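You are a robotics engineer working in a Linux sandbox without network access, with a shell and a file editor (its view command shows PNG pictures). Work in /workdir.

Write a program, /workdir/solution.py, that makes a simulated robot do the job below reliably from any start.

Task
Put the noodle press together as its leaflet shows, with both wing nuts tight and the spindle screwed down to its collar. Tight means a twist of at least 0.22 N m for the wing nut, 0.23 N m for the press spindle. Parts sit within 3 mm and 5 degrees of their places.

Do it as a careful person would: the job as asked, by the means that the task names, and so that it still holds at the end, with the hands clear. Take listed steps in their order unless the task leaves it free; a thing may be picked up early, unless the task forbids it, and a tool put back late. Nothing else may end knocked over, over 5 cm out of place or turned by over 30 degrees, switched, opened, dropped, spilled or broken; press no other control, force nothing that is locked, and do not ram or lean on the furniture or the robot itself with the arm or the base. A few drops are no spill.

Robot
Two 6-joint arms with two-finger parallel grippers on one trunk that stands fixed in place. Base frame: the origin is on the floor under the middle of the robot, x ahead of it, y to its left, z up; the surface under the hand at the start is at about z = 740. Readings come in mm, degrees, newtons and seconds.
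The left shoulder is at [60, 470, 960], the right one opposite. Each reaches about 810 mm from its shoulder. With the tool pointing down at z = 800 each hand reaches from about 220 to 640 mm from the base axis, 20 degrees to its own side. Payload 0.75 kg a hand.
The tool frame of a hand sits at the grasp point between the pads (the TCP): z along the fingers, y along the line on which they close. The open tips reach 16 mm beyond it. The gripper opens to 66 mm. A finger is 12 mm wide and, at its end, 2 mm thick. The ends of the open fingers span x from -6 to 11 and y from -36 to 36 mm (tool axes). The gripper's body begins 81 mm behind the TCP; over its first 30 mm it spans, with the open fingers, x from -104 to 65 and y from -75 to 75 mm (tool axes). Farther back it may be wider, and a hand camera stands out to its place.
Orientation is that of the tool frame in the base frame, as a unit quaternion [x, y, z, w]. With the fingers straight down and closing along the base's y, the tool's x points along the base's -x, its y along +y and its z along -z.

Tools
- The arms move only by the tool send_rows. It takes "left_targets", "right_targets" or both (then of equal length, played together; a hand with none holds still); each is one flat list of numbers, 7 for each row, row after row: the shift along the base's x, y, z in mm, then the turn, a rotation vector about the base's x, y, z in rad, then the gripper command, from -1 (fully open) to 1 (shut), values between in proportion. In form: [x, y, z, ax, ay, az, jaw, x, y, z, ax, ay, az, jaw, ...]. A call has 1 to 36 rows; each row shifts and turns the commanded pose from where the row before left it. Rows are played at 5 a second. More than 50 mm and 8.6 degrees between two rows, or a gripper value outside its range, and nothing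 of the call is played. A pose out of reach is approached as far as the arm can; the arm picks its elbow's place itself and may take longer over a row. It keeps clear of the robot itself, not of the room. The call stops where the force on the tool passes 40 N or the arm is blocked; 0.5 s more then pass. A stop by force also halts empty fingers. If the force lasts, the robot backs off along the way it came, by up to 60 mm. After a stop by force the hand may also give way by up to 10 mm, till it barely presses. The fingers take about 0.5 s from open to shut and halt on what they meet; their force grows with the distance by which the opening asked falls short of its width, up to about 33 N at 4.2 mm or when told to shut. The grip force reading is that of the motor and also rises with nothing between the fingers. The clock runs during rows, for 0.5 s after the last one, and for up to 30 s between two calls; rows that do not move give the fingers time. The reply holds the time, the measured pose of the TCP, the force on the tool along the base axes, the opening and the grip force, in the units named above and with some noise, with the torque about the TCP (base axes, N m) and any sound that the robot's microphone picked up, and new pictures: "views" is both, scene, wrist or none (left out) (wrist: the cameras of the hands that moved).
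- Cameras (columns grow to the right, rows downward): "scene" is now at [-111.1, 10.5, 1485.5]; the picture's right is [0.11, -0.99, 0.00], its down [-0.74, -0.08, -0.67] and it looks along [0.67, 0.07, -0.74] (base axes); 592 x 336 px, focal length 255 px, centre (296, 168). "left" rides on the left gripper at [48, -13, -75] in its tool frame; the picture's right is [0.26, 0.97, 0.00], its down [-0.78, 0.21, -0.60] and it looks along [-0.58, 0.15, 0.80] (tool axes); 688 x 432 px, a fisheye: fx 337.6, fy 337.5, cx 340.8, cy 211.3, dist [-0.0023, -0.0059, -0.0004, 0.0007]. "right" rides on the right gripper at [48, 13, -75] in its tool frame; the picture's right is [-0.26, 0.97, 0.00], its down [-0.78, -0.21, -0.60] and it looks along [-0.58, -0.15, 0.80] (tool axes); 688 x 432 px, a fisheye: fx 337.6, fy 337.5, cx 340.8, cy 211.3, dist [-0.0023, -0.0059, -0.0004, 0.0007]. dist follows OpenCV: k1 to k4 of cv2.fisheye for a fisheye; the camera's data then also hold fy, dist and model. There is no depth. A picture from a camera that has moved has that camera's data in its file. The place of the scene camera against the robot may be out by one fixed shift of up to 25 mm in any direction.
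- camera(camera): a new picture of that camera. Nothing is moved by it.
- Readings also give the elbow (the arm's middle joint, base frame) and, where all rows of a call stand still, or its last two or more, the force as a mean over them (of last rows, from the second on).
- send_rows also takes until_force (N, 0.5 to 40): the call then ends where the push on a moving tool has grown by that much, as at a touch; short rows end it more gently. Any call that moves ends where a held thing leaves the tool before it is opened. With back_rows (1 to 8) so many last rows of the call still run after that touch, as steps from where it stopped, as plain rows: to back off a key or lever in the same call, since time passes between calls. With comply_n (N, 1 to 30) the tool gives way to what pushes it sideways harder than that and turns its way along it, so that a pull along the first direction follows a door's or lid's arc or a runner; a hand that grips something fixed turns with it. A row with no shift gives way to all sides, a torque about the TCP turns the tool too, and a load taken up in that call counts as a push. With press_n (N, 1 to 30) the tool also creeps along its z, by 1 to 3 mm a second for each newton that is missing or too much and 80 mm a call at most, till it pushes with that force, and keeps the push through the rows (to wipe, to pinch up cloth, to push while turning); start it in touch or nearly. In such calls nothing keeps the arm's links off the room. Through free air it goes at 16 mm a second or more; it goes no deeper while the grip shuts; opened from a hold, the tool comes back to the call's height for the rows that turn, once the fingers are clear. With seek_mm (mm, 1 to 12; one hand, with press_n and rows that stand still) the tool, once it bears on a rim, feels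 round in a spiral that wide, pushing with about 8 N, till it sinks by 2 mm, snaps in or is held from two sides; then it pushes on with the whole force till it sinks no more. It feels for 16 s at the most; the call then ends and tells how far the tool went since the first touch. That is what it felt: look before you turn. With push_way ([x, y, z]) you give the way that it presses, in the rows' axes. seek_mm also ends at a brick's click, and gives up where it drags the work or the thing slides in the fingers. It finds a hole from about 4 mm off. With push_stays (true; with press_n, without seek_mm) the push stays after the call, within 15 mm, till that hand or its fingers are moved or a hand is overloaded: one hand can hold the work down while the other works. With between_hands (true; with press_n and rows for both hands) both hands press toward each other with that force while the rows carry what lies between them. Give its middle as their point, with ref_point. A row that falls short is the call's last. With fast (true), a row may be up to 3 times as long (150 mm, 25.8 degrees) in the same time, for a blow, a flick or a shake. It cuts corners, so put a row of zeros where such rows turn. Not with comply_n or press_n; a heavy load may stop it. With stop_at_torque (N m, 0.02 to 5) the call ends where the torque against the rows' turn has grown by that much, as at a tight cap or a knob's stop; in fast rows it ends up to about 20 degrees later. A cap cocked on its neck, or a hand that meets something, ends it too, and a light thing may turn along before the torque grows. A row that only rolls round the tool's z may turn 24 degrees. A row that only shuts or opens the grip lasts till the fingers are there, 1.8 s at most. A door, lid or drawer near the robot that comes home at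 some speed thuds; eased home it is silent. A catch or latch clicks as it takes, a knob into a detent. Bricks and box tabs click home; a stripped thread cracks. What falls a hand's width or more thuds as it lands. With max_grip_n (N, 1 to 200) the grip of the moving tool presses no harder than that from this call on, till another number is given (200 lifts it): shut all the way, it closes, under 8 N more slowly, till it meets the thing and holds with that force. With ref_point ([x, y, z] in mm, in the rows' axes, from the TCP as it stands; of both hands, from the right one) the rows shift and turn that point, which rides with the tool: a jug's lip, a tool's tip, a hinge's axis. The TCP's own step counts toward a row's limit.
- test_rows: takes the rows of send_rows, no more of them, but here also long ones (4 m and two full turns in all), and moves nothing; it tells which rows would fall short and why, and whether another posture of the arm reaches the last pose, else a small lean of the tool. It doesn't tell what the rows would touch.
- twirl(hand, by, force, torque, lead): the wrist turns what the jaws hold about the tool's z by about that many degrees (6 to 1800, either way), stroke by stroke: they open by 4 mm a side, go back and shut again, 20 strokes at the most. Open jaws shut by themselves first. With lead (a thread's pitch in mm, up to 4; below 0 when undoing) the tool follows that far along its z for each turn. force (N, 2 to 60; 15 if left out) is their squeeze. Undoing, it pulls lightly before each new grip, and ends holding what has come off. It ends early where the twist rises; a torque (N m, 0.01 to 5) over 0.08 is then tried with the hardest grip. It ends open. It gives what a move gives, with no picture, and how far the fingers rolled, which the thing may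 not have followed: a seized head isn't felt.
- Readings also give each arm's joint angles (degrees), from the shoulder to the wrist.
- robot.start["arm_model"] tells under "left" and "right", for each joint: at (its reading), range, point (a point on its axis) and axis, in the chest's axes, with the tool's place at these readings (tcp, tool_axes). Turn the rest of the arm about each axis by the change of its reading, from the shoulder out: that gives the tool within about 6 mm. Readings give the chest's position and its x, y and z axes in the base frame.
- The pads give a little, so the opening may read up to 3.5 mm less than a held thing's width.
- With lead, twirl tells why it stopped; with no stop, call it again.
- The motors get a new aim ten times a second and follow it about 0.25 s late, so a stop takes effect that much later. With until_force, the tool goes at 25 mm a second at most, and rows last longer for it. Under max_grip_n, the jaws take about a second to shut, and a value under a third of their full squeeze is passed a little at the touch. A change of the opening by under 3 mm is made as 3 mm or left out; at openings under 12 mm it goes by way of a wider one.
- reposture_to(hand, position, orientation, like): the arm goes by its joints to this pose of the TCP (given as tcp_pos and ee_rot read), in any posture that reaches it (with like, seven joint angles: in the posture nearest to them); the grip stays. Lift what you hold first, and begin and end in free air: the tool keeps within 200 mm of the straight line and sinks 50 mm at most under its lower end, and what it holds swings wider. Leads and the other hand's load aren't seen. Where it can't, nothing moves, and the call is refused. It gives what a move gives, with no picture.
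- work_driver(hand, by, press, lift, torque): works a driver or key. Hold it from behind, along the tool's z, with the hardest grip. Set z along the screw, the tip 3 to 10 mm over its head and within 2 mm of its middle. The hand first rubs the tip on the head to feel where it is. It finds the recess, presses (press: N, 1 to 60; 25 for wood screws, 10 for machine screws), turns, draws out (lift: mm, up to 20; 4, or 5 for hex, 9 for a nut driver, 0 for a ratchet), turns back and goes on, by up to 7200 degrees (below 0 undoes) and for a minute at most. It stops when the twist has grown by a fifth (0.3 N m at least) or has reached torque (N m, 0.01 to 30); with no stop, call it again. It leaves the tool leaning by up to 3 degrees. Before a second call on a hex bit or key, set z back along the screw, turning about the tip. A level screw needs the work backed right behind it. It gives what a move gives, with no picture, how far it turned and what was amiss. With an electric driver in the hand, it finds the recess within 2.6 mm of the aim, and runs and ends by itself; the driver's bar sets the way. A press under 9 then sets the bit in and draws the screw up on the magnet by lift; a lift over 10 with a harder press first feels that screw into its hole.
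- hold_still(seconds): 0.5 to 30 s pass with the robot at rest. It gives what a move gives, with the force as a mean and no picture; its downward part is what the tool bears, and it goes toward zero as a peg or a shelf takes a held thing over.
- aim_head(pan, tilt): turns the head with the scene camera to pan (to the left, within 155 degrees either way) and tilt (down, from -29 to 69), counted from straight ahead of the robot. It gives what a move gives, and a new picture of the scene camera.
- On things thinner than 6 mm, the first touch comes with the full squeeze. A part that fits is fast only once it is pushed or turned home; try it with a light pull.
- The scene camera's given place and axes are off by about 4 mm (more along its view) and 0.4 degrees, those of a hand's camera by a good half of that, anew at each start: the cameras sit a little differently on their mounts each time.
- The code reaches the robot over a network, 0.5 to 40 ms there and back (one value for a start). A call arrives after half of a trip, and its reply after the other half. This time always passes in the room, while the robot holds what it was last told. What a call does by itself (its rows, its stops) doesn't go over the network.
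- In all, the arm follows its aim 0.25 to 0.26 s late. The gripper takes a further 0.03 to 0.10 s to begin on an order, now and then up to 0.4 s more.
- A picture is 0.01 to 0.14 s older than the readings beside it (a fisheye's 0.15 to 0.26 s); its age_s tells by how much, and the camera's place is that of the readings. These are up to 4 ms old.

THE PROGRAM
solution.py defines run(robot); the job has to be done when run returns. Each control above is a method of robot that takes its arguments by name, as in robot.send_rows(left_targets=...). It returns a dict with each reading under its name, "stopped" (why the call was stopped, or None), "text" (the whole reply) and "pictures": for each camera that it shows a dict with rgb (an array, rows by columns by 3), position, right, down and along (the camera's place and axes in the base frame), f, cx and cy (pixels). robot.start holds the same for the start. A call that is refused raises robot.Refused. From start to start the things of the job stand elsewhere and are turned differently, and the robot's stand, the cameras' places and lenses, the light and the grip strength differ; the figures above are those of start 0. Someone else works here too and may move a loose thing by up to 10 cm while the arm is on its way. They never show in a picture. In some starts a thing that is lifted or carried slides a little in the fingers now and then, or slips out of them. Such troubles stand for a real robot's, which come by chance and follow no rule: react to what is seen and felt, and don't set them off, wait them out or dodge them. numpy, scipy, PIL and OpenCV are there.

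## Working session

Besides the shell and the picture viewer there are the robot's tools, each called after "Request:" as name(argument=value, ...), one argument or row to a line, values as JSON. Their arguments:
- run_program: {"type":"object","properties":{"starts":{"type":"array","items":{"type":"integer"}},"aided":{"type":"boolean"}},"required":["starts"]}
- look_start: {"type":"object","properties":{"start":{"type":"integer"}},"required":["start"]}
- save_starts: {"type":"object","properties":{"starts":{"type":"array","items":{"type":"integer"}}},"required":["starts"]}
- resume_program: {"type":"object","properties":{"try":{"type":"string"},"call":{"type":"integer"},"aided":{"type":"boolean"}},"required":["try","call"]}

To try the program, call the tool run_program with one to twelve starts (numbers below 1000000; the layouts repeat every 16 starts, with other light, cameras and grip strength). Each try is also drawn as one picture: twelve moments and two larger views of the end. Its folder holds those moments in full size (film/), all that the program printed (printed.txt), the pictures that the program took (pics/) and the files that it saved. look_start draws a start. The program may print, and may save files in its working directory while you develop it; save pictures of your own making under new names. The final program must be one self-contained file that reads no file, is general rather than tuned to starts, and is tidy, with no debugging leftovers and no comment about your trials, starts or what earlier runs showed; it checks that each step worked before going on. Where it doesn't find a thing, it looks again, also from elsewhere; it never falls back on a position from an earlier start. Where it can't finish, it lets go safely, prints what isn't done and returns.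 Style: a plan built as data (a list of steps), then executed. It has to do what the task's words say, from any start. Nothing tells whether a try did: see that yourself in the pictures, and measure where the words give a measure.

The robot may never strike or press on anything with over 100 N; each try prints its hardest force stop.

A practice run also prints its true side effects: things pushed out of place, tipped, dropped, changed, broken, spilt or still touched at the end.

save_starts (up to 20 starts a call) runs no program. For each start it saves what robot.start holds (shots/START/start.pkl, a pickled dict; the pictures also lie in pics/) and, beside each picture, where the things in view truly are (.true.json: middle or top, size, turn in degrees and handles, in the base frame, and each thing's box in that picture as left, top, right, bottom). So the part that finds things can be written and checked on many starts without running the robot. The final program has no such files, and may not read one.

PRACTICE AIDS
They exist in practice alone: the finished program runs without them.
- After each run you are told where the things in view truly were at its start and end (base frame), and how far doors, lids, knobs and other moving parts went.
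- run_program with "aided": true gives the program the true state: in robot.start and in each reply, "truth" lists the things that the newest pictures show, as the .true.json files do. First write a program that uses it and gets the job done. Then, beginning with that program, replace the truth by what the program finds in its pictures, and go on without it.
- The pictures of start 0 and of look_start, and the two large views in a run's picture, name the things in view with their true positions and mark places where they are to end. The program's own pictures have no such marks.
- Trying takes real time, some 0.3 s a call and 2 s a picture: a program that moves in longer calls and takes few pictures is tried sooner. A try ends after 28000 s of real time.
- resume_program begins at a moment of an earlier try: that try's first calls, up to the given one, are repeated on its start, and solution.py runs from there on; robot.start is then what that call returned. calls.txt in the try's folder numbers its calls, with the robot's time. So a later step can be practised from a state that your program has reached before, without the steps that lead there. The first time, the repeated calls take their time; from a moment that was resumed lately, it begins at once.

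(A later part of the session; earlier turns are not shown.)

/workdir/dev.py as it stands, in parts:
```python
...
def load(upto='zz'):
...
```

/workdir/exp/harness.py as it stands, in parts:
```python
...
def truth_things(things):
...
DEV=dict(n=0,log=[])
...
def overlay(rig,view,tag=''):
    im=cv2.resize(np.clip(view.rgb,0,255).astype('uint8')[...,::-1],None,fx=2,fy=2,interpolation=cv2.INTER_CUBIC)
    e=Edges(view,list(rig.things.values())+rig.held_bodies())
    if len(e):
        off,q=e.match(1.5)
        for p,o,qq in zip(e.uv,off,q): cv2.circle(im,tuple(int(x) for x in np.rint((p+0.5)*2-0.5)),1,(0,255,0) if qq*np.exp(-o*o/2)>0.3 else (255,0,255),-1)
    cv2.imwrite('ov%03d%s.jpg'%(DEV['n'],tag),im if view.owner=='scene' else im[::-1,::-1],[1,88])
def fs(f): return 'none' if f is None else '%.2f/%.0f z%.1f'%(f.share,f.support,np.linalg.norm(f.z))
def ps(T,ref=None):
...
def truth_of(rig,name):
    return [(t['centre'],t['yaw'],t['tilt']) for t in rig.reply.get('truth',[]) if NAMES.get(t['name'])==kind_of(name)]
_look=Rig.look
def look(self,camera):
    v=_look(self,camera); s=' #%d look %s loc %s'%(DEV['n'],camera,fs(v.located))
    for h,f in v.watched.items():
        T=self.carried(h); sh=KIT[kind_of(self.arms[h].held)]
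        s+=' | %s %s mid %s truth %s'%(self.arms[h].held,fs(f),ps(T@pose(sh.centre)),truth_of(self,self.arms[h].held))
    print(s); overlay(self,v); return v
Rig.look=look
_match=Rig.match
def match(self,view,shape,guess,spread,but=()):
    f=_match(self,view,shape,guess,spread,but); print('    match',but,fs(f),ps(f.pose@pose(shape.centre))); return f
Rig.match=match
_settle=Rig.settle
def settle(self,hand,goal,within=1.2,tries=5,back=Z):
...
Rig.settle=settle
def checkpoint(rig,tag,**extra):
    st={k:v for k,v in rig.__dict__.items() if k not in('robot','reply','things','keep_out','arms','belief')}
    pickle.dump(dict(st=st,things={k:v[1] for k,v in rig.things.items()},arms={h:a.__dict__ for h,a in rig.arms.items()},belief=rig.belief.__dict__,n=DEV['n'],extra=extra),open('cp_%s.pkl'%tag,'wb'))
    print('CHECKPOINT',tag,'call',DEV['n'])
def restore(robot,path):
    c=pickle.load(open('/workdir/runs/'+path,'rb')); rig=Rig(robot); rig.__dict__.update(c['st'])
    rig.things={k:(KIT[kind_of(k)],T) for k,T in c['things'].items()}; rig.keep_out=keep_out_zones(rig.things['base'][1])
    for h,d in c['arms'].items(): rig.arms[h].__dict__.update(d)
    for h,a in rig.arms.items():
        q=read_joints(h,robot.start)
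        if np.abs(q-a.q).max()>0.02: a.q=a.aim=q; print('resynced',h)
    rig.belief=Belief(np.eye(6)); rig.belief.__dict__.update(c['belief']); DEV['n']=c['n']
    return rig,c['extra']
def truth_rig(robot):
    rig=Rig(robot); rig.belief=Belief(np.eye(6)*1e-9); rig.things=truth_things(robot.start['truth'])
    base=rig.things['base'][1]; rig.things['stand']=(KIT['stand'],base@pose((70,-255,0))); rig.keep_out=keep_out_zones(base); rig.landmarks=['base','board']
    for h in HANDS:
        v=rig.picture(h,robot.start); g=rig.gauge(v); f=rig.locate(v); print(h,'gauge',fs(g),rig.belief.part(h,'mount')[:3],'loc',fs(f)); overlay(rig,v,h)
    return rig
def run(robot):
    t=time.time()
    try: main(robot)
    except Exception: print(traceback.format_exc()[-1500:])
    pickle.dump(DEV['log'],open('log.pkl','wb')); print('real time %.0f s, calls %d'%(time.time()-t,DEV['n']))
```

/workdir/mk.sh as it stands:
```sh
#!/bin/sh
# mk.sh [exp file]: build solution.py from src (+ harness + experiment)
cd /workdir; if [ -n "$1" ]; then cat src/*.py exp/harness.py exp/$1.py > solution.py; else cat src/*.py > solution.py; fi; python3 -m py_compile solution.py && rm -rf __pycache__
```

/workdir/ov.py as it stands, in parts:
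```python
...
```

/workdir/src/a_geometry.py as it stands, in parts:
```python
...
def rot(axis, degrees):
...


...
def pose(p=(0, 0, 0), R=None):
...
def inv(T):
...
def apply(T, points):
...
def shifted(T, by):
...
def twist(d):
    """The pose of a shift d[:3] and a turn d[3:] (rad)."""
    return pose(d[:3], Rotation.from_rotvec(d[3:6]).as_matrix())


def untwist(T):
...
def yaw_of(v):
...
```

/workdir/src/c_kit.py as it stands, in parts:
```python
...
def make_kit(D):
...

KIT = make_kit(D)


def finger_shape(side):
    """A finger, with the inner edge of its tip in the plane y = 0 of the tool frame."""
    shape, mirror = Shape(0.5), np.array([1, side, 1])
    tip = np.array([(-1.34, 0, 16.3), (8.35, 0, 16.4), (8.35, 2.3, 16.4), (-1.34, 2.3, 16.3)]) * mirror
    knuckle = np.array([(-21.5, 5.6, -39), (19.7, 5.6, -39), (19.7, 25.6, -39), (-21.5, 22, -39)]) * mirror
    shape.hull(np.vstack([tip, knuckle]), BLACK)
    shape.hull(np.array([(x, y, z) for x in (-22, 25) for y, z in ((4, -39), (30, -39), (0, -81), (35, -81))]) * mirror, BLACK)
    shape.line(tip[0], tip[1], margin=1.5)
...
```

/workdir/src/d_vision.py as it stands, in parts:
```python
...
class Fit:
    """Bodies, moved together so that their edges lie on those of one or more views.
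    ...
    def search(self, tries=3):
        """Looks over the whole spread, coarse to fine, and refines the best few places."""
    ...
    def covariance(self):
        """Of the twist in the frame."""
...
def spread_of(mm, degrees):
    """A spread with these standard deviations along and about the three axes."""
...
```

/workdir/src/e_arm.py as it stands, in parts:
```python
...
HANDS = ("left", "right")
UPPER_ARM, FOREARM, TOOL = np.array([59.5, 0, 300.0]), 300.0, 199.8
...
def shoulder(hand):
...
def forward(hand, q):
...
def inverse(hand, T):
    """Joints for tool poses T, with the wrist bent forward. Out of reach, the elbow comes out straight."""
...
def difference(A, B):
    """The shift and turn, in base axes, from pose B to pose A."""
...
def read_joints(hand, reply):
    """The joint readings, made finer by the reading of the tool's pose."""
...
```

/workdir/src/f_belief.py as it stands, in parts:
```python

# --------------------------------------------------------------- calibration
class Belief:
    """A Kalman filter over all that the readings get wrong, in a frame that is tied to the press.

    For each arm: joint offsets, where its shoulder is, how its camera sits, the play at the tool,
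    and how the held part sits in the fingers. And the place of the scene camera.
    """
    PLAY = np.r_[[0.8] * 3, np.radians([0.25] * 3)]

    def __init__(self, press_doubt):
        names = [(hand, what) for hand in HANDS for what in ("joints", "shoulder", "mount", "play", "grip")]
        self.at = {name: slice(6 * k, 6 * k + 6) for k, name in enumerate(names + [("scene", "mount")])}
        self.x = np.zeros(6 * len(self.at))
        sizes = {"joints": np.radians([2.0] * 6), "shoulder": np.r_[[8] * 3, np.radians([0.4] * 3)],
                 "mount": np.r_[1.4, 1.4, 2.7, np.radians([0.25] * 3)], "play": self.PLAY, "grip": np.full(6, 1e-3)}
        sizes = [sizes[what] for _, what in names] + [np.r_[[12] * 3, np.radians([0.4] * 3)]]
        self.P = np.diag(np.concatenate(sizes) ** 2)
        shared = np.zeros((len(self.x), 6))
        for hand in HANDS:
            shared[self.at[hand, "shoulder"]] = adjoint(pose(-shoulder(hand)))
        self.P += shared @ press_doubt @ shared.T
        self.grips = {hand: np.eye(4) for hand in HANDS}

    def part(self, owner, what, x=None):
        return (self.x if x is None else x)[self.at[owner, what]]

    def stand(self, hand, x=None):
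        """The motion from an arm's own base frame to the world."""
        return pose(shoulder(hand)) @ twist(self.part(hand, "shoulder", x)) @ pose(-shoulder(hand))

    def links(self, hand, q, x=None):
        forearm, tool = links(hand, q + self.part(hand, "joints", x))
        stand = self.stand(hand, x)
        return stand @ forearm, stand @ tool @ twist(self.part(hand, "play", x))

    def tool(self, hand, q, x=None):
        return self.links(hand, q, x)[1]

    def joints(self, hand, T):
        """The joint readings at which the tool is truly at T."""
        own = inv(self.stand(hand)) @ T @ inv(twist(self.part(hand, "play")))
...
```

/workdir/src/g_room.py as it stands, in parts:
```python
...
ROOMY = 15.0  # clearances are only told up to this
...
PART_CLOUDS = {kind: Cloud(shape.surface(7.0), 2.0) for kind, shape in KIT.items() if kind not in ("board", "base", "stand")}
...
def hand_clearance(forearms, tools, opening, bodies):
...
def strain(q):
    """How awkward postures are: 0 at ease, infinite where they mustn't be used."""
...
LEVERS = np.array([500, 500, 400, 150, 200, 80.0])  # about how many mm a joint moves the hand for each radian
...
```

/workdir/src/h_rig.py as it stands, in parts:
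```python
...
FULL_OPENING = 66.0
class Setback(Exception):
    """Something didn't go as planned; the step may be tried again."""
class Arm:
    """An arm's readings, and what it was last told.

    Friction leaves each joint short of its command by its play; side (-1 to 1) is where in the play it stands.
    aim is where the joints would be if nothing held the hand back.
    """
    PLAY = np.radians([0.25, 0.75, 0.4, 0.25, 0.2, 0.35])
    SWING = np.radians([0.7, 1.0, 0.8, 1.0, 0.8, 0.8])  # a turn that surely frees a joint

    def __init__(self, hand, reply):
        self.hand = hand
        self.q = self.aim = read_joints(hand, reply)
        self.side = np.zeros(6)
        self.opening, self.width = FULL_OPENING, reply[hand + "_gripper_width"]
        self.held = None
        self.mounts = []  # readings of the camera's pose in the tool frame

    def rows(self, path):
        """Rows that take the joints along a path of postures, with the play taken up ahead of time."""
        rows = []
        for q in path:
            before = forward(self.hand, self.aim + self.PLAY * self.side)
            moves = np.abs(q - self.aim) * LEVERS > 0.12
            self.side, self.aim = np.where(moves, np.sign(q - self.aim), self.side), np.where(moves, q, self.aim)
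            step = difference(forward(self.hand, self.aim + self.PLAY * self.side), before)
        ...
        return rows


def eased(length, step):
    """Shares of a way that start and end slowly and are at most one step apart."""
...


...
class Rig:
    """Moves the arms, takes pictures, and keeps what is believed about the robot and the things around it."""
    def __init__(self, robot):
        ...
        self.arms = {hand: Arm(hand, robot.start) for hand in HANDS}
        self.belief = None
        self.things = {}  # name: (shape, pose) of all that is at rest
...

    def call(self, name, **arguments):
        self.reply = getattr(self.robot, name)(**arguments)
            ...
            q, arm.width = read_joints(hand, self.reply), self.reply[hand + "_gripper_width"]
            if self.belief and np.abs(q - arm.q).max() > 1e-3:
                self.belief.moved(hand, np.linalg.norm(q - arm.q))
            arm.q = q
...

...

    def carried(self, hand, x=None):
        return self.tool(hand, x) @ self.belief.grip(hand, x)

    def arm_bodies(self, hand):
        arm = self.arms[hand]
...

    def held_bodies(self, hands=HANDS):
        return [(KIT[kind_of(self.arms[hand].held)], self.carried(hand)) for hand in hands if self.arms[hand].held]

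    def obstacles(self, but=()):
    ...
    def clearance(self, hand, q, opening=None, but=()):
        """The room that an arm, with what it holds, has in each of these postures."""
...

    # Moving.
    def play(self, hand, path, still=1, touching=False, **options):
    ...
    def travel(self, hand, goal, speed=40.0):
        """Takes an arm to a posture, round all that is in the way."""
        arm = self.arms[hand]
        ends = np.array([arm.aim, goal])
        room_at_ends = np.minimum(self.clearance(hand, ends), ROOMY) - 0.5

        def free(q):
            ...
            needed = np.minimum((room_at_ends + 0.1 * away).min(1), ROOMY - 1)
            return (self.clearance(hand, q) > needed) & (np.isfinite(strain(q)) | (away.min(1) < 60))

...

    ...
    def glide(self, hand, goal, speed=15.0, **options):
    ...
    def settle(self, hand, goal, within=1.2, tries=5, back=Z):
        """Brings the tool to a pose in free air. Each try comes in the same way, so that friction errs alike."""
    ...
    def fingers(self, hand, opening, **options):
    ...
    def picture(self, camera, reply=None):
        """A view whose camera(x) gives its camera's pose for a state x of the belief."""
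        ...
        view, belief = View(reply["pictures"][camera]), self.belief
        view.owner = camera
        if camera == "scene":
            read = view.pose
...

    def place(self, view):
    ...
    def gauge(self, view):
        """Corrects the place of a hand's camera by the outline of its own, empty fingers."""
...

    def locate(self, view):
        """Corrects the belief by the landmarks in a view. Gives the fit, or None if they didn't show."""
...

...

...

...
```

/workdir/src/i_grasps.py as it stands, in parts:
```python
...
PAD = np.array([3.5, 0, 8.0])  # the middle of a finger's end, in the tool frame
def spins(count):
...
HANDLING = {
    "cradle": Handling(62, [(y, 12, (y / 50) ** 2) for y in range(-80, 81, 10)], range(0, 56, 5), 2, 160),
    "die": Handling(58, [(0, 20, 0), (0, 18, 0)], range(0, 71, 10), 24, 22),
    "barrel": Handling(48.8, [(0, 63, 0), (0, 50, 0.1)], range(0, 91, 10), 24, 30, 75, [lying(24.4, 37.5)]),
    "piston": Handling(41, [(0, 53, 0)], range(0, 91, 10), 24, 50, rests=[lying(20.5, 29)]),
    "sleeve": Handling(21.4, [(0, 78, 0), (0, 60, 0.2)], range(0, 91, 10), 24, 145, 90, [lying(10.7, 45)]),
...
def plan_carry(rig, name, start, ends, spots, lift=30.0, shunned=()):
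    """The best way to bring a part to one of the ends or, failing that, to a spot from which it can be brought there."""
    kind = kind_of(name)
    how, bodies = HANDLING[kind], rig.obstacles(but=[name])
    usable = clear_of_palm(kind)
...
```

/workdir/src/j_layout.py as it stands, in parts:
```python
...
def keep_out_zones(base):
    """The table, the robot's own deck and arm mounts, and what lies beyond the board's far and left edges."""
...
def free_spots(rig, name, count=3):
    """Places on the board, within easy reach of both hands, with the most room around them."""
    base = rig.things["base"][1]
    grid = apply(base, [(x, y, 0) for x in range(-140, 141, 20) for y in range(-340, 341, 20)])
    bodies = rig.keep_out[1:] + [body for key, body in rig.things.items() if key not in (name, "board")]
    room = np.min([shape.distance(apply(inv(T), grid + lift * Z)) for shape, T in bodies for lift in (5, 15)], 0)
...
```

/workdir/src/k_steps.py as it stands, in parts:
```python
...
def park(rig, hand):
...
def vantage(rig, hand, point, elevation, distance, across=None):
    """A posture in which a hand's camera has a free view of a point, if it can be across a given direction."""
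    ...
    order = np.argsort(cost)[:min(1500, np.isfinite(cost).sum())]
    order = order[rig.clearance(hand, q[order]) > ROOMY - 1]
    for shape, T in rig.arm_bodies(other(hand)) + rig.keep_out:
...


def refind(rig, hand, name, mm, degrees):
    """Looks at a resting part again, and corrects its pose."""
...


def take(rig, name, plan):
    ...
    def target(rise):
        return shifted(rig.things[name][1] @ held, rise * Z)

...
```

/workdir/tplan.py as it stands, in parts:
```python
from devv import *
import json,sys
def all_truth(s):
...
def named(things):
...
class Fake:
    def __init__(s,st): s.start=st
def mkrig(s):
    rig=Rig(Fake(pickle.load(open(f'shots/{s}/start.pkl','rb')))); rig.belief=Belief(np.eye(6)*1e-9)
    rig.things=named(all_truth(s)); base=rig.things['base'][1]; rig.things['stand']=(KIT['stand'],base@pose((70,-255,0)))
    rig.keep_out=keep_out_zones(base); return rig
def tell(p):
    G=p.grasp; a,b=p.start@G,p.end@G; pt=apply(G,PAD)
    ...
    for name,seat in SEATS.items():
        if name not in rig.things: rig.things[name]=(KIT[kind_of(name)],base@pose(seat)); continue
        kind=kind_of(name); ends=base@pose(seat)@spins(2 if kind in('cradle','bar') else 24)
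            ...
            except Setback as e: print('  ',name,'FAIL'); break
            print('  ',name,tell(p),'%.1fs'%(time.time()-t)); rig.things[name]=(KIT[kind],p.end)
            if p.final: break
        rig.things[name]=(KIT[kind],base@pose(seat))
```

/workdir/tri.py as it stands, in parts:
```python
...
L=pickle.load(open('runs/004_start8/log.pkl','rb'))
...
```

View /workdir/start0/pics/000_scene.png

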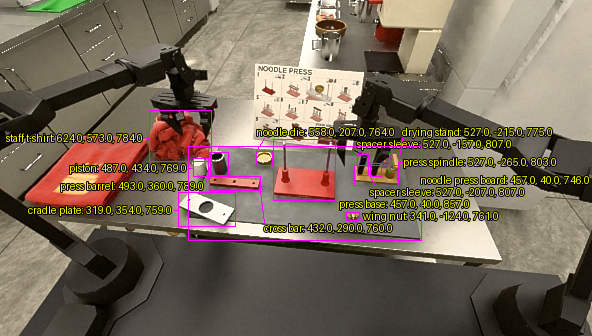

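```bash
cd /workdir && python3 - <<'E'
import re
s=open('src/h_rig.py').read()
a=s.index('    PLAY = np.radians([0.25, 0.75'); b=s.index('def eased')
s=s[:a]+'''    PLAY = np.radians([0.29, 0.08, 0.45, 0.18, 0.05, 0.40])
    SWING = np.radians([0.7, 1.0, 0.8, 1.0, 0.8, 0.8])  # a turn that surely frees a joint
    STIFFNESS = np.array([43, 265, 227, 10, 37, 10.4])  # N m for each radian
    WEIGHT = np.array([0, 13.1, 7.3, 0, 0, 0])  # N at the wrist that the motors leave to each joint's stiffness

    def __init__(self, hand, reply):
        self.hand = hand
        self.q = self.aim = read_joints(hand, reply)
        self.side = np.zeros(6)
        self.opening, self.width = FULL_OPENING, reply[hand + "_gripper_width"]
        self.held = None
        self.mounts = []  # readings of the camera's pose in the tool frame

    def command(self):
        """The pose to ask for, so that the joints come to rest at their aim."""
        tools = forward(self.hand, self.aim + 1e-4 * np.eye(7, 6))
        tip, wrist = (10 * (z[:6] - z[6]) for z in (tools[:, 2, 3], tools[:, 2, 3] - TOOL * tools[:, 2, 2]))
        torque = self.WEIGHT * wrist + 0.8 * (tip - wrist) + 0.5 * bool(self.held) * tip
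        play = self.PLAY + np.radians([0, 1.5, 0, 0, 0, 0]) * np.abs(wrist)
        return forward(self.hand, self.aim + torque / self.STIFFNESS + play * self.side)

    def rows(self, path):
        """Rows that take the joints along a path of postures, with sag and play made up for."""
        rows, before = [], self.command()
        for q in path:
            moves = np.abs(q - self.aim) * LEVERS > 0.12
            self.side, self.aim = np.where(moves, np.sign(q - self.aim), self.side), np.where(moves, q, self.aim)
            after = self.command()
            rows.append([*difference(after, before), 1 - 2 * self.opening / FULL_OPENING])
            before = after
        return rows


'''+s[b:]
open('src/h_rig.py','w').write(s)
E
python3 - <<'E'
from tplan import *
for s in range(16):
    rig=mkrig(s); base=rig.things['base'][1]
    print(s,base[:2,3],*['%s %s ax%.0f/%.0f wing%.0f |'%(n,apply(T,(0,0,11)).round(),yaw_of(T[:3,2]),np.degrees(np.arcsin(T[2,2])),np.degrees(np.arcsin(T[2,0]))) for n,(sh,T) in rig.things.items() if n[:3]=='nut'])
E
grep -A14 -- '-- 1 ' plan.txt; grep -A14 -- '-- 4 ' plan.txt; cat start0/pics/000_scene.json | head -c 600; cat shots/1/pics/000_scene.true.json | python3 -c "
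import json,sys
for t in json.load(sys.stdin)['things']:
    if 'nut' in t['name'] or 'spindle' in t['name'] or 'base' in t['name']: print(t)"
```

```text
0 [457.  40.] nut left [ 341. -124.  761.] ax10/0 wing0 |
1 [357.  90.] nut left [240. -21. 761.] ax-0/0 wing0 | nut right [329. -55. 761.] ax31/0 wing0 |
2 [457.  40.] nut left [589. -24. 760.] ax-161/0 wing0 | nut right [292. -44. 760.] ax-6/0 wing0 |
3 [407. -10.] nut left [221.  31. 748.] ax161/-34 wing0 | nut right [ 394. -243.  761.] ax152/0 wing0 |
4 [407.  40.] nut left [ 389. -183.  761.] ax-75/0 wing0 | nut right [ 258. -283.  761.] ax149/0 wing0 |
5 [ 407. -110.] nut left [ 228. -178.  750.] ax-90/0 wing0 | nut right [ 374. -344.  761.] ax103/0 wing0 |
6 [507. -60.] nut left [ 648. -251.  761.] ax82/0 wing0 |
7 [507. -10.] nut left [ 666. -108.  761.] ax-5/0 wing0 | nut right [ 478. -284.  761.] ax-65/0 wing0 |
8 [ 407. -110.] nut left [ 504. -188.  761.] ax-142/0 wing0 | nut right [ 412. -310.  761.] ax-145/0 wing0 |
9 [457. -60.] nut left [298.  60. 761.] ax-97/0 wing0 | nut right [ 363. -236.  761.] ax-5/0 wing0 |
10 [507. -60.] nut left [ 419. -137.  761.] ax-166/0 wing0 | nut right [ 374. -289.  761.] ax31/0 wing0 |
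11 [457.  90.] nut left [281. -47. 750.] ax-30/11 wing0 | nut right [427. -45. 761.] ax86/0 wing0 |
12 [407. -10.] nut left [313. -94. 761.] ax-154/0 wing0 | nut right [ 364. -188.  761.] ax104/0 wing0 |
13 [507.  90.] nut left [348. -55. 761.] ax-145/0 wing0 |
14 [507. -10.] nut left [399. -45. 761.] ax-176/0 wing0 | nut right [ 460. -389.  750.] ax7/2 wing0 |
15 [407.  40.] nut left [282.  85. 761.] ax11/0 wing0 | nut right [224. -36. 749.] ax-27/4 wing0 |
-- 1 [357.  90.]
   cradle FAIL
   die l 0.2 y0 z20 lean 0 | take tilt 0 az -180 put tilt 0 az -180 0.2s
   barrel l 0.3 y0 z63 lean 50 | take tilt 40 az -96 put tilt 50 az 180 0.2s
   piston l 0.6 y0 z53 lean 0 | take tilt 0 az -180 put tilt 0 az -180 0.1s
   sleeve left l 0.4 y0 z78 lean 40 | take tilt 40 az 150 put tilt 40 az -135 0.4s
   sleeve right r 0.1 y0 z78 lean 30 | take tilt 30 az -180 put tilt 30 az -75 0.3s
   bar l 0.2 y0 z12 lean 0 | take tilt 0 az -180 put tilt 0 az -180 0.1s
   nut left r 1.4 y-3 z16 lean 80 | take tilt 10 az 0 put tilt 80 az -150 0.2s
   nut right r 5.8 VIA [254. -59. 761.] y-3 z16 lean 100 | take tilt 10 az -149 put tilt 10 az 105 3.7s
   nut right r 1.1 y-3 z16 lean 35 | take tilt 55 az -75 put tilt 35 az -90 0.2s
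   spindle r 0.2 y0 z73 lean 40 | take tilt 40 az 180 put tilt 40 az -90 0.0s
-- 2 [457.  40.]
   cradle l 2.6 y-70 z12 lean 45 | take tilt 45 az 90 put tilt 45 az 90 3.9s
   die l 0.5 y0 z20 lean -30 | take tilt 30 az -171 put tilt 30 az 180 0.1s
-- 4 [407.  40.]
   cradle l 2.3 y-70 z12 lean 45 | take tilt 45 az 71 put tilt 45 az 90 0.2s
   die l 0.2 y0 z20 lean 0 | take tilt 0 az -180 put tilt 0 az -180 0.3s
   barrel l 0.0 y0 z63 lean 10 | take tilt 10 az -147 put tilt 10 az 75 0.2s
   piston l 0.6 y0 z53 lean -10 | take tilt 10 az -138 put tilt 10 az 165 0.1s
   sleeve left r 0.4 y0 z78 lean 50 | take tilt 50 az 165 put tilt 50 az -150 0.3s
   sleeve right r 0.1 y0 z78 lean -20 | take tilt 20 az 90 put tilt 20 az -120 0.3s
   bar l 0.3 y0 z12 lean 5 | take tilt 5 az -22 put tilt 5 az 90 0.1s
   nut left r 1.3 y-3 z16 lean 60 | take tilt 30 az -75 put tilt 60 az -150 0.1s
   nut right r 5.3 VIA [264.  -9. 761.] y-3 z16 lean 90 | take tilt 0 az -121 put tilt 0 az 15 3.5s
   nut right r 1.0 y-3 z16 lean 35 | take tilt 55 az -75 put tilt 35 az -90 0.2s
   spindle r 0.3 y0 z73 lean 50 | take tilt 50 az 180 put tilt 50 az -90 0.0s
-- 5 [ 407. -110.]
   cradle r 2.4 y60 z12 lean -55 | take tilt 55 az -90 put tilt 55 az -90 0.3s
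   die l 1.0 y0 z20 lean -50 | take tilt 50 az 90 put tilt 50 az 165 0.2s
{"position": [-111.1, 10.5, 1485.5], "right": [0.1088, -0.9941, 0.0], "down": [-0.7374, -0.0807, -0.6706], "along": [0.6666, 0.0729, -0.7418], "f": 254.7, "cx": 296.0, "cy": 168.0, "age_s": 0.024}{'name': 'wing nut', 'centre': [240.0, -21.0, 761.0], 'size': [40.0, 18.0, 22.0], 'yaw': 90.0, 'tilt': 90, 'foot_top_z': [752.0, 770.0], 'box': [344, 253, 359, 264]}
{'name': 'wing nut', 'centre': [329.0, -55.0, 761.0], 'size': [40.0, 18.0, 22.0], 'yaw': 121.0, 'tilt': 90, 'foot_top_z': [752.0, 770.0], 'box': [360, 228, 374, 238]}
{'name': 'press spindle', 'centre': [427.0, -215.0, 803.0], 'size': [68.0, 22.0, 82.0], 'yaw': 0.0, 'tilt': 0, 'foot_top_z': [762.0, 844.0], 'box': [426, 194, 438, 216]}
{'name': 'press base', 'centre': [357.0, 90.0, 857.0], 'size': [210.0, 120.0, 210.0], 'yaw': -90.0, 'tilt': 0, 'foot_top_z': [752.0, 962.0], 'box': [282, 162, 358, 239]}
```

```bash
cd /workdir && mkdir -p old && cp -r src old/src_v1 && cp exp/harness.py old/harness_v1.py && mv t[1-8].py t[12].pkl kin0.py tri.py plan.txt old/ && python3 - <<'E'
s=open('src/a_geometry.py').read()
s=s.replace('''    return pose(d[:3], Rotation.from_rotvec(d[3:6]).as_matrix())''','''    return pose(d[:3], cv2.Rodrigues(np.array(d[3:6], float))[0])''')
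open('src/a_geometry.py','w').write(s)
open('src/f_belief.py','w').write('''

# --------------------------------------------------------------- calibration
class Belief:
    """A Kalman filter over all that the readings get wrong, and over where the things are.

    For each arm: joint offsets, where its shoulder is, how its camera sits, and the play at the tool.
    For each thing: its pose on its carrier, which is a hand, another thing, or None for the bench.
    """
    PLAY = np.r_[[0.8] * 3, np.radians([0.25] * 3)]

    def __init__(self):
        self.at, self.x, self.P = {}, np.zeros(0), np.zeros((0, 0))
        self.anchors = {}  # name: (carrier, pivot, pose)
        for hand in HANDS:
            self.reset(hand, "joints", np.diag(np.radians([2.0] * 6)))
            self.reset(hand, "shoulder", spread_of(8, 0.4))
            self.reset(hand, "mount", spread_of((1.4, 1.4, 2.7), 0.25))
            self.reset(hand, "play", np.diag(self.PLAY))
        self.reset("scene", "mount", spread_of(12, 0.4))

    def reset(self, owner, what, spread):
        if (owner, what) not in self.at:
            self.at[owner, what] = slice(len(self.x), len(self.x) + 6)
            self.x, self.P = np.pad(self.x, (0, 6)), np.pad(self.P, (0, 6))
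        at = self.at[owner, what]
        self.x[at] = self.P[at, :] = self.P[:, at] = 0
        self.loosen(owner, what, spread)

    def loosen(self, owner, what, spread):
        at = self.at[owner, what]
        self.P[at, at] += spread @ spread.T + 1e-12 * np.eye(6)

    def part(self, owner, what, x=None):
        return (self.x if x is None else x)[self.at[owner, what]]

    def stand(self, hand, x=None):
        """The motion from an arm's own base frame to the world."""
        return pose(shoulder(hand)) @ twist(self.part(hand, "shoulder", x)) @ pose(-shoulder(hand))

    def links(self, hand, q, x=None):
        forearm, tool = links(hand, q + self.part(hand, "joints", x))
        stand = self.stand(hand, x)
        return stand @ forearm, stand @ tool @ twist(self.part(hand, "play", x))

    def tool(self, hand, q, x=None):
        return self.links(hand, q, x)[1]

    def joints(self, hand, T):
        """The joint readings at which the tool is truly at T."""
        own = inv(self.stand(hand)) @ T @ inv(twist(self.part(hand, "play")))
        return inverse(hand, own) - self.part(hand, "joints")

    def put(self, name, carrier, T, spread, pivot=None):
        """A thing is at T on a carrier. The spread is in the carrier's axes, about the pivot or the thing's middle."""
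        self.anchors[name] = carrier, apply(T, shape_of(name).centre) if pivot is None else pivot, T
        self.reset(name, "pose", spread)

    def carrier(self, name):
        return self.anchors[name][0]

    def local(self, name, x=None):
        """A thing's pose on its carrier."""
        _, pivot, T = self.anchors[name]
        return pose(pivot) @ twist(self.part(name, "pose", x)) @ pose(-pivot) @ T

    def moved(self, hand, radians):
        """The play changes as the arm moves."""
        at, kept = self.at[hand, "play"], np.exp(-0.02 - radians / 0.4)
        self.x[at] *= kept
        self.P[at, :] *= kept
        self.P[:, at] *= kept
        self.loosen(hand, "play", np.diag(self.PLAY * np.sqrt(1 - kept ** 2)))

    def slopes(self, function):
        """How the pose function(x) twists, in its own frame, with each number of the state."""
        here, steps = function(self.x), 1e-5 * np.eye(len(self.x))
        H = np.zeros((6, len(self.x)))
        for at in self.at.values():
            if np.any(function(self.x + steps[at].sum(0)) != here):
                H[:, at] = np.array([untwist(inv(here) @ function(self.x + step)) for step in steps[at]]).T / 1e-5
        return H

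    def doubt(self, function):
        H = self.slopes(function)
        return H @ self.P @ H.T

    def observe(self, function, measure):
        """Takes in a camera's measurement of the pose function(x) of a frame, as seen from that camera.

        measure(spread) gives a Fit in that frame, or None. Apparent size tells little about depth.
        """
        H = self.slopes(function)
        depth = np.r_[0.008 * inv(function(self.x))[:3, 3], 0, 0, 0]
        prior = H @ self.P @ H.T + np.diag(np.r_[[0.12] * 3, np.radians([0.08] * 3)] ** 2) + np.outer(depth, depth)
        fit = measure(np.linalg.cholesky(prior))
        if fit is not None:
            gain = self.P @ H.T @ np.linalg.inv(prior)
            self.x = self.x + gain @ fit.spread @ fit.z
            self.P = self.P - gain @ (prior - fit.covariance()) @ gain.T
            self.P = (self.P + self.P.T) / 2
        return fit
''')
s=open('src/c_kit.py').read()
s=s.replace('''KIT = make_kit(D)
''','''KIT = make_kit(D)


def kind_of(name):
    return name.split()[0]


def shape_of(name):
    return KIT[kind_of(name)]
''')
open('src/c_kit.py','w').write(s)
s=open('src/h_rig.py').read()
a=s.index('        self.belief = None'); b=s.index('    def call(')
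s=s[:a]+'''        self.belief = Belief()
        self.keep_out = []  # (shape, pose) of spaces that the arms stay out of

'''+s[b:]
s=s.replace("if self.belief and np.abs","if np.abs")
a=s.index('    def carried('); b=s.index('    def arm_bodies(')
s=s[:a]+'''    def where(self, name, x=None):
        carrier = self.belief.carrier(name)
        frame = np.eye(4) if carrier is None else self.tool(carrier, x) if carrier in HANDS else self.where(carrier, x)
        return frame @ self.belief.local(name, x)

    def grip(self, hand):
        """The held part's pose in the tool frame."""
        return self.belief.local(self.arms[hand].held)

    def bodies(self, but=()):
        return [(shape_of(name), self.where(name)) for name in self.belief.anchors if name not in but]

'''+s[b:]
a=s.index('    def held_bodies('); b=s.index('    # Moving.')
s=s[:a]+'''    def clearance(self, hand, opening=None, but=()):
        """A function that tells the room which an arm, with what it holds, has in each of some postures."""
        arm = self.arms[hand]
        bodies = self.keep_out + self.bodies([arm.held, *but]) + self.arm_bodies(other(hand))

        def room(q):
            forearms, tools = self.belief.links(hand, q)
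            least = hand_clearance(forearms, tools, arm.width if opening is None else opening, bodies)
            if arm.held:
                least = np.minimum(least, PART_CLOUDS[kind_of(arm.held)].clearance(tools @ self.grip(hand), bodies))
            return least

        return room

'''+s[b:]
s=s.replace('''        ends = np.array([arm.aim, goal])
        room_at_ends = np.minimum(self.clearance(hand, ends), ROOMY) - 0.5''','''        ends, room = np.array([arm.aim, goal]), self.clearance(hand)
        room_at_ends = room(ends) - 0.5''').replace("(self.clearance(hand, q) > needed)","(room(q) > needed)")
a=s.index('    def locate(')
s=s[:a]+'''    def see(self, view, name):
        """Corrects the belief by what a view shows of a thing. Gives the fit, or None if it didn't show."""
        shape = shape_of(name)

        def frame(x):
            return self.where(name, x) @ pose(shape.centre)

        def measure(spread):
            fit = Fit([view], [(shape, self.where(name))], frame(None), spread, self.bodies([name])).search()
            view.tried[name] = fit
            return fit if fit.support > (25 if name in ("base", "board") else 10) and fit.share > 0.27 and fit.z @ fit.z < 25 else None

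        view.found[name] = self.belief.observe(lambda x: inv(view.camera(x)) @ frame(x), measure)
        self.place(view)
        return view.found[name]

    def look(self, camera, *names):
        """Takes a picture, and corrects the belief by the base and by the named things in it."""
        view = self.picture(camera)
        for name in ("base", *names):
            self.see(view, name)
        return view


def other(hand):
    return HANDS[1 - HANDS.index(hand)]
'''
s=s.replace("        view.owner = camera\n","        view.owner, view.found, view.tried = camera, {}, {}\n")
open('src/h_rig.py','w').write(s)
s=open('src/i_grasps.py').read()
s=s.replace("rig.obstacles(but=[name])","rig.keep_out + rig.bodies(but=[name])")
open('src/i_grasps.py','w').write(s)
s=open('src/j_layout.py').read()
s=s.replace('rig.things["base"][1]','rig.where("base")').replace('[body for key, body in rig.things.items() if key not in (name, "board")]','rig.bodies(but=(name, "board"))')
open('src/j_layout.py','w').write(s)
s=open('src/k_steps.py').read()
s=s.replace("rig.clearance(hand, q[order])","rig.clearance(hand)(q[order])")
a=s.index('def refind(')
s=s[:a]+'''def refind(rig, hand, name):
    """Looks at a resting part again."""
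    if not rig.look(hand, "board", name).found[name]:
        raise Setback("the %s is not where it was" % name)


def take(rig, name, plan):
    hand, arm, how = plan.hand, rig.arms[plan.hand], HANDLING[kind_of(name)]
    T = rig.where(name)
    held = inv(T) @ plan.start @ plan.grasp
    above = apply(T, shape_of(name).corners)[:, 2].max() - apply(T @ held, PAD)[2] + 14

    def target(rise):
        return shifted(rig.where(name) @ held, rise * Z)

    park(rig, other(hand))
    arm.opening = how.opening
    rig.travel(hand, rig.belief.joints(hand, target(above + 35)))
    rig.belief.loosen(name, "pose", spread_of((4, 4, 0), (0, 0, 0 if len(how.likes) > 2 else 8)))
    refind(rig, hand, name)
    rig.glide(hand, target(above + 3))
    rig.settle(hand, target(above), 1.5, 2)
    refind(rig, hand, name)
    rig.settle(hand, target(above - 3))
    rig.glide(hand, target(1), 6.0)
    rig.settle(hand, target(0), 1.0, 2)
    rig.fingers(hand, 0)
    if not how.width - 5 < arm.width < how.width + 3:
        raise Setback("the fingers missed the " + name)
    arm.held, arm.aim = name, arm.q
    rig.belief.put(name, hand, inv(plan.grasp), spread_of((1.5, 0.4, 1.5), (1.5, 4, 1.5)), PAD)
'''
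open('src/k_steps.py','w').write(s)

s=open('exp/harness.py').read()
s=s.replace("list(rig.things.values())+rig.held_bodies()","rig.bodies()")
a=s.index('_look=Rig.look'); b=s.index('_settle=Rig.settle')
s=s[:a]+'''_look=Rig.look
def look(self,camera,*names):
    v=_look(self,camera,*names); s=' #%d look %s'%(DEV['n'],camera)
    for n,f in v.tried.items():
        s+=' | %s %s%s'%(n,fs(f),'' if v.found[n] else ' NO')
        if n not in('base','board'): s+=' mid %s %s'%(apply(self.where(n),shape_of(n).centre).round(1),near_truth(self,n))
    print(s); overlay(self,v); return v
Rig.look=look
def near_truth(rig,n):
    c=apply(rig.where(n),shape_of(n).centre); L=sorted(truth_of(rig,n),key=lambda t:np.linalg.norm(c-t[0]))
    return 'T%s y%.0f t%.0f'%(np.array(L[0][0]).astype(int),L[0][1],L[0][2]) if L else ''
'''+s[b:]
a=s.index('def checkpoint'); b=s.index('def run(robot)')
s=s[:a]+'''def checkpoint(rig,tag,**extra):
    st={k:v for k,v in rig.__dict__.items() if k not in('robot','reply','keep_out','arms','belief')}
    pickle.dump(dict(st=st,arms={h:a.__dict__ for h,a in rig.arms.items()},belief=rig.belief.__dict__,n=DEV['n'],extra=extra),open('cp_%s.pkl'%tag,'wb'))
    print('CHECKPOINT',tag,'call',DEV['n'])
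def restore(robot,path):
    c=pickle.load(open('/workdir/runs/'+path,'rb')); rig=Rig(robot); rig.__dict__.update(c['st'])
    for h,d in c['arms'].items(): rig.arms[h].__dict__.update(d)
    for h,a in rig.arms.items():
        q=read_joints(h,robot.start)
        if np.abs(q-a.q).max()>0.02: a.q=a.aim=q; print('resynced',h)
    rig.belief.__dict__.update(c['belief']); DEV['n']=c['n']; rig.keep_out=keep_out_zones(rig.where('board'))
    return rig,c['extra']
def fill(rig,things):
    base=things['base'][1]; things['stand']=(None,base@pose((70,-255,0))); things['board']=(None,base); rig.keep_out=keep_out_zones(base)
    for n,(_,T) in things.items(): rig.belief.put(n,None,T,spread_of(0.01,0.001) if n in('base','board') else spread_of((1,1,0.4),(0.3,0.3,1)))
def truth_rig(robot):
    rig=Rig(robot); fill(rig,truth_things(robot.start['truth']))
    for h in HANDS:
        v=rig.picture(h,robot.start); g=rig.gauge(v); print(h,'gauge',fs(g),fs(rig.see(v,'base')),fs(rig.see(v,'board'))); overlay(rig,v,h)
    return rig
'''+s[b:]
open('exp/harness.py','w').write(s)
s=open('tplan.py').read()
s=s.replace("from devv import *","from devv import *\nexec(open('exp/harness.py').read(),G); fill=G['fill']")
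a=s.index('def mkrig'); b=s.index('def tell')
s=s[:a]+'''def mkrig(s):
    rig=Rig(Fake(pickle.load(open(f'shots/{s}/start.pkl','rb')))); fill(rig,named(all_truth(s))); return rig
'''+s[b:]
s=s.replace("rig.things['base'][1]","rig.where('base')").replace("name not in rig.things: rig.things[name]=(KIT[kind_of(name)],base@pose(seat))","name not in rig.belief.anchors: rig.belief.put(name,None,base@pose(seat),spread_of(1,1))").replace("rig.things[name][1]","rig.where(name)").replace("rig.things[name]=(KIT[kind],p.end)","rig.belief.put(name,None,p.end,spread_of(1,1))").replace("rig.things[name]=(KIT[kind],base@pose(seat))","rig.belief.put(name,None,base@pose(seat),spread_of(1,1))")
open('tplan.py','w').write(s)
E
cat > t9.py <<'E'
from tplan import *
for s in [9,12,4,8,10]:
  for name in('nut left','nut right'):
    rig=mkrig(s); base=rig.where('base')
    for y in (70,-70):
        try: p=plan_carry(rig,name,rig.where(name),base@pose((0,y,212))@spins(24),free_spots(rig,name,1)); print(s,name,y,tell(p))
        except Setback: print(s,name,'FAIL')
E
python3 t9.py
```

```text
9 nut left 70 r 1.2 y-3 z16 lean 35 | take tilt 55 az -97 put tilt 35 az -90
9 nut left -70 r 1.2 y-3 z16 lean 35 | take tilt 55 az -97 put tilt 35 az -90
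9 nut right 70 r 1.2 y-3 z16 lean 50 | take tilt 40 az -5 put tilt 50 az 180
9 nut right -70 r 1.2 y-3 z16 lean 50 | take tilt 40 az -5 put tilt 50 az -90
12 nut left 70 r 1.4 y-3 z16 lean 50 | take tilt 40 az -154 put tilt 50 az -165
12 nut left -70 r 1.4 y-3 z16 lean 50 | take tilt 40 az -154 put tilt 50 az -90
12 nut right 70 r 1.3 y-3 z16 lean 60 | take tilt 30 az 104 put tilt 60 az -165
12 nut right -70 r 1.3 y-3 z16 lean 60 | take tilt 30 az 104 put tilt 60 az -90
4 nut left 70 r 5.7 VIA [262. -70. 761.] y-3 z16 lean 90 | take tilt 0 az 15 put tilt 0 az 30
4 nut left -70 r 5.6 VIA [262. -70. 761.] y-3 z16 lean 90 | take tilt 0 az 15 put tilt 0 az 30
4 nut right 70 r 5.5 VIA [262. -70. 761.] y-3 z16 lean 90 | take tilt 0 az -121 put tilt 0 az 30
4 nut right -70 r 5.4 VIA [262. -70. 761.] y-3 z16 lean 90 | take tilt 0 az -121 put tilt 0 az 30
8 nut left 70 r 1.4 y-3 z16 lean 75 | take tilt 15 az -142 put tilt 75 az 165
8 nut left -70 r 1.4 y-3 z16 lean 75 | take tilt 15 az -142 put tilt 75 az -90
8 nut right 70 r 1.6 y3 z16 lean -50 | take tilt 40 az -145 put tilt 50 az 165
8 nut right -70 r 1.6 y3 z16 lean -50 | take tilt 40 az -145 put tilt 50 az 135
10 nut left 70 r 1.1 y-3 z16 lean 40 | take tilt 50 az -166 put tilt 40 az -105
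10 nut left -70 r 1.0 y-3 z16 lean 35 | take tilt 55 az -166 put tilt 35 az -90
10 nut right 70 r 1.2 y3 z16 lean -50 | take tilt 40 az 31 put tilt 50 az -165
10 nut right -70 r 1.2 y3 z16 lean -50 | take tilt 40 az 31 put tilt 50 az 150
```

```bash
cd /workdir && cat >> src/k_steps.py <<'E'


def survey_gap(rig, hand, feature, target, elevation=10):
    """Has the other hand look across the direction in which it's least sure how a held part lies over its target."""
    name, onlooker = rig.arms[hand].held, other(hand)
    doubt = rig.belief.doubt(lambda x: inv(rig.where(target, x)) @ rig.where(name, x) @ pose(feature))[:3, :3]
    sizes, axes = np.linalg.eigh(doubt[:2, :2])
    across = rig.where(name)[:3, :2] @ axes[:, 1]
    rig.travel(onlooker, vantage(rig, onlooker, apply(rig.where(name), feature), elevation, 130, across))
    rig.look(onlooker, name, *[target] * (target != "base"))
    return np.sqrt(sizes)
E
cat > exp/e14.py <<'E'
def main(robot):
    rig=truth_rig(robot); name='nut left'; seat=pose((0,-70,210))
    plan=plan_carry(rig,name,rig.where(name),rig.where('base')@seat@pose(2*Z)@spins(24),[]); h=plan.hand; arm=rig.arms[h]
    take(rig,name,plan); print('width',arm.width)
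    rig.glide(h,shifted(rig.tool(h),50*Z),8); g=rig.grip(h)
    rig.look(h,name); print('grip',ps(rig.grip(h),g))
    end=inv(rig.where('base'))@plan.end@pose(-2*Z)
    def target(r): return rig.where('base')@pose(r*Z)@end@inv(rig.grip(h))
    rig.travel(h,rig.belief.joints(h,target(18)),30)
    rig.look(h,name)
    for _ in range(2): print(survey_gap(rig,h,np.zeros(3),'base')); print('grip',ps(rig.grip(h),g))
    rig.settle(h,target(6),0.8); rig.look(other(h),name); rig.look(h,name); print(ps(rig.where(name),rig.where('base')@end))
    checkpoint(rig,'hover',end=end,h=h)
E
./mk.sh e14
```

```text
(no output)
```

Request:
run_program(
  starts=[10],
  aided=true,
)

```text
start 10: the program ran to its end; ended at 70 s after 23 calls; force stops 0; side effects: press nut1 is still touched; picture: runs/020_start10/film.png
truly, at the start (base frame, mm): cradle plate middle [390.0, 265.0, 759.0], turned -91.0 degrees; noodle die middle [633.0, 8.0, 764.0], turned 62.0 degrees; press barrel middle [622.0, 195.0, 789.0], turned -90.0 degrees; piston middle [507.0, 336.0, 769.0], turned 10.0 degrees; spacer sleeve middle [577.0, -257.0, 807.0], turned -90.0 degrees; spacer sleeve middle [577.0, -307.0, 807.0], turned -90.0 degrees; cross bar middle [482.0, 190.0, 760.0], turned -90.0 degrees; wing nut middle [419.0, -137.0, 761.0], turned -76.0 degrees; wing nut middle [374.0, -289.0, 761.0], turned 121.0 degrees; press spindle middle [577.0, -365.0, 803.0], turned 0.0 degrees; press base middle [507.0, -60.0, 857.0], turned -90.0 degrees; noodle press board middle [507.0, -60.0, 746.0], turned -90.0 degrees
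truly, at the end (base frame, mm): cradle plate middle [390.0, 265.0, 759.0], turned -91.0 degrees; noodle die middle [633.0, 8.0, 764.0], turned 62.0 degrees; press barrel middle [622.0, 195.0, 789.0], turned -90.0 degrees; piston middle [507.0, 336.0, 769.0], turned 10.0 degrees; spacer sleeve middle [577.0, -257.0, 807.0], turned -90.0 degrees; spacer sleeve middle [577.0, -307.0, 807.0], turned -90.0 degrees; cross bar middle [482.0, 190.0, 760.0], turned -90.0 degrees; wing nut middle [507.0, -130.0, 980.0], turned -179.0 degrees; wing nut middle [372.0, -287.0, 760.0], turned 121.0 degrees; press spindle middle [577.0, -365.0, 803.0], turned 0.0 degrees; press base middle [507.0, -60.0, 857.0], turned -90.0 degrees; noodle press board middle [507.0, -60.0, 746.0], turned -90.0 degrees; drying stand middle [577.0, -315.0, 775.0], turned -90.0 degrees; noodle press leaflet middle [814.0, -131.0, 873.0], turned -88.0 degrees
left gauge 0.86/157 z1.6 0.65/70 z1.0 0.79/87 z1.6
right gauge 0.93/159 z1.3 none none
 #3 look right | base 0.57/240 z0.5 | board 0.46/23 z1.0 NO | nut left 0.46/85 z1.1 mid [ 417.8 -136.6  760.8] T[ 419 -137  761] y-76 t90
    settle 1.3|5 0.8|-1
 #6 look right | base 0.50/163 z0.7 | board 0.06/1 z0.0 NO | nut left 0.40/90 z1.5 mid [ 418.7 -136.4  760.5] T[ 419 -137  761] y-76 t90
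    settle 0.9|2
    settle 0.8|2 0.7|-0
width 38.8
 #11 look right | base 0.54/224 z0.6 | nut left 0.34/68 z1.3 mid [ 419.2 -138.9  808.5] T[ 418 -140  810] y-76 t90
grip [-0.1 -0.6 -1.2] [-2.7  0.1 -0.7]
 #14 look right | base 0.57/151 z1.3 | nut left 0.40/77 z1.7 mid [ 508.6 -130.   994.8] T[ 509 -132  996] y-179 t4
 #16 look left | base 0.48/30 z1.1 | nut left 0.44/58 z1.4 mid [ 509.3 -130.7  995.5] T[ 509 -132  996] y-179 t4
[0.63 0.71]
grip [-0.1 -0.6 -1.6] [-2.7  0.5 -0.7]
 #19 look left | base 0.53/78 z1.0 | nut left 0.46/33 z1.1 mid [ 509.3 -131.1  995.6] T[ 509 -132  996] y-179 t4
[0.48 0.55]
grip [-0.2 -0.7 -1.6] [-2.7  0.6 -0.7]
    settle 2.5|17 1.1|-2 0.6|1
 #22 look left | base 0.55/80 z0.8 | nut left 0.49/39 z0.3 mid [ 507.3 -129.7  980. ] T[ 507 -130  980] y-179 t3
 #23 look right | base 0.61/167 z0.5 | nut left 0.41/82 z1.3 mid [ 507.4 -129.7  979.9] T[ 507 -130  980] y-179 t3
[0.4 0.3 7. ] [ 0.2 -0.  -0.3]
CHECKPOINT hover call 23
real time 64 s, calls 23
```

```bash
cd /workdir && python3 ov.py 020 2 1 16 19 22 23
```

```text
(no output)
```

View /workdir/pics/a.png

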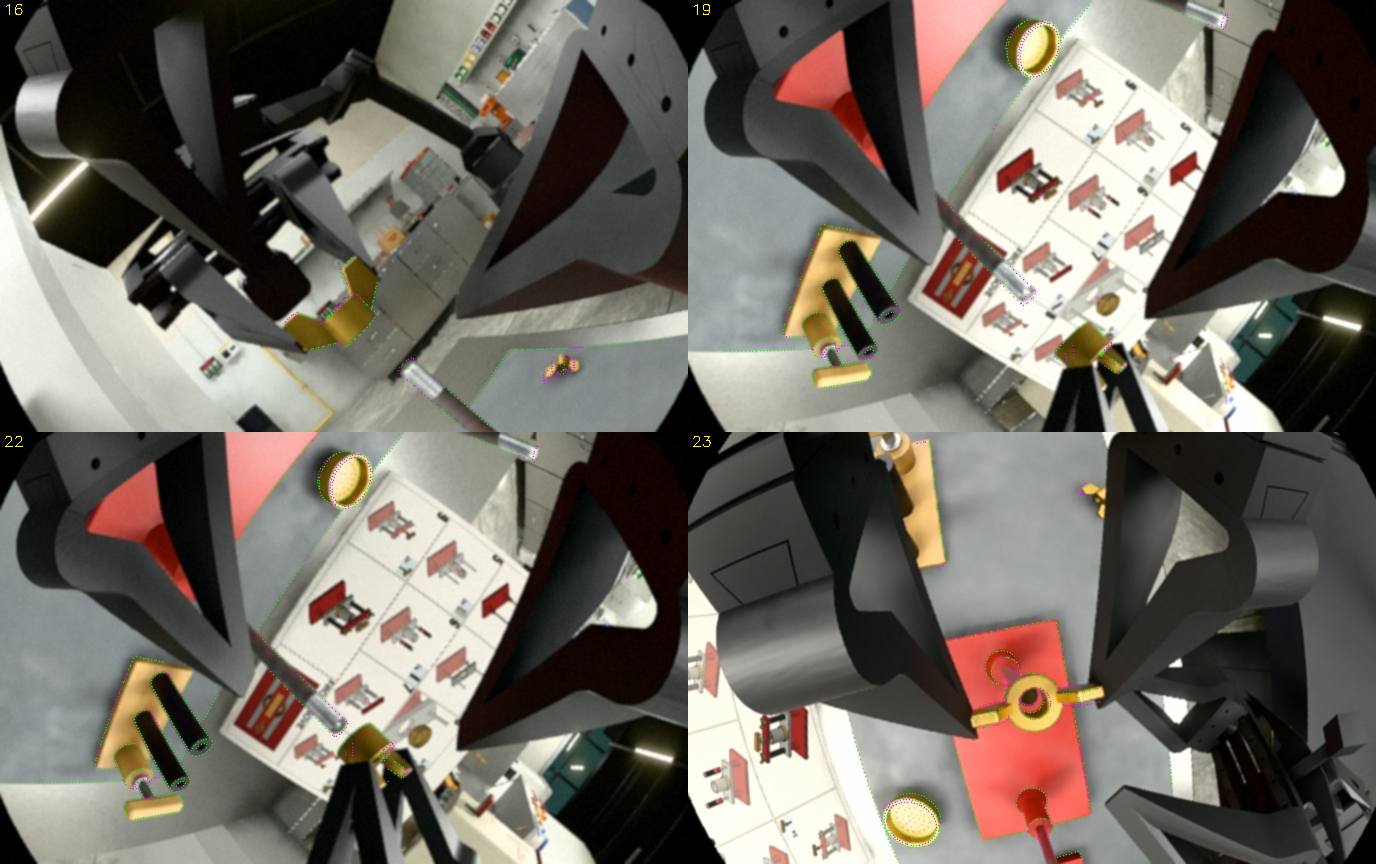

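```bash
cd /workdir && cat > exp/e15.py <<'E'
def main(robot):
    rig,ex=restore(robot,'020_start10/cp_hover.pkl'); h=ex['h']; end=ex['end']; arm=rig.arms[h]; name=arm.held
    def target(r,a=0): return rig.where('base')@pose(r*Z)@end@pose(R=rot(Z,a))@inv(rig.grip(h))
    def st(tag): print(tag,ps(rig.where(name),rig.where('base')@end),np.round(rig.reply[h+'_contact_force'],0),np.round(rig.reply[h+'_wrist_torque'],2))
    def lk(): rig.belief.loosen(name,'pose',spread_of(0.5,(1,3,1))); rig.look(other(h),name); st(' seen')
    for r in (1,-2,-5,-8):
        rig.glide(h,target(r),3,touching=True); st('down %d'%r)
    lk()
    a=0
    for k in range(3):
        path=[rig.belief.joints(h,target(-8,b)) for b in np.linspace(a,a-25,9)[1:]]; a-=25
        print(np.degrees(path[-1]).round(),strain(path[-1]),rig.clearance(h,but=['base'])(np.array(path)).min())
        rig.play(h,path,touching=True); st('turn %d'%a)
    lk()
    rig.fingers(h,50); st('open'); rig.look(other(h),name); rig.look(h,name)
    checkpoint(rig,'open',end=end,h=h)
E
./mk.sh e15
```

```text
(no output)
```

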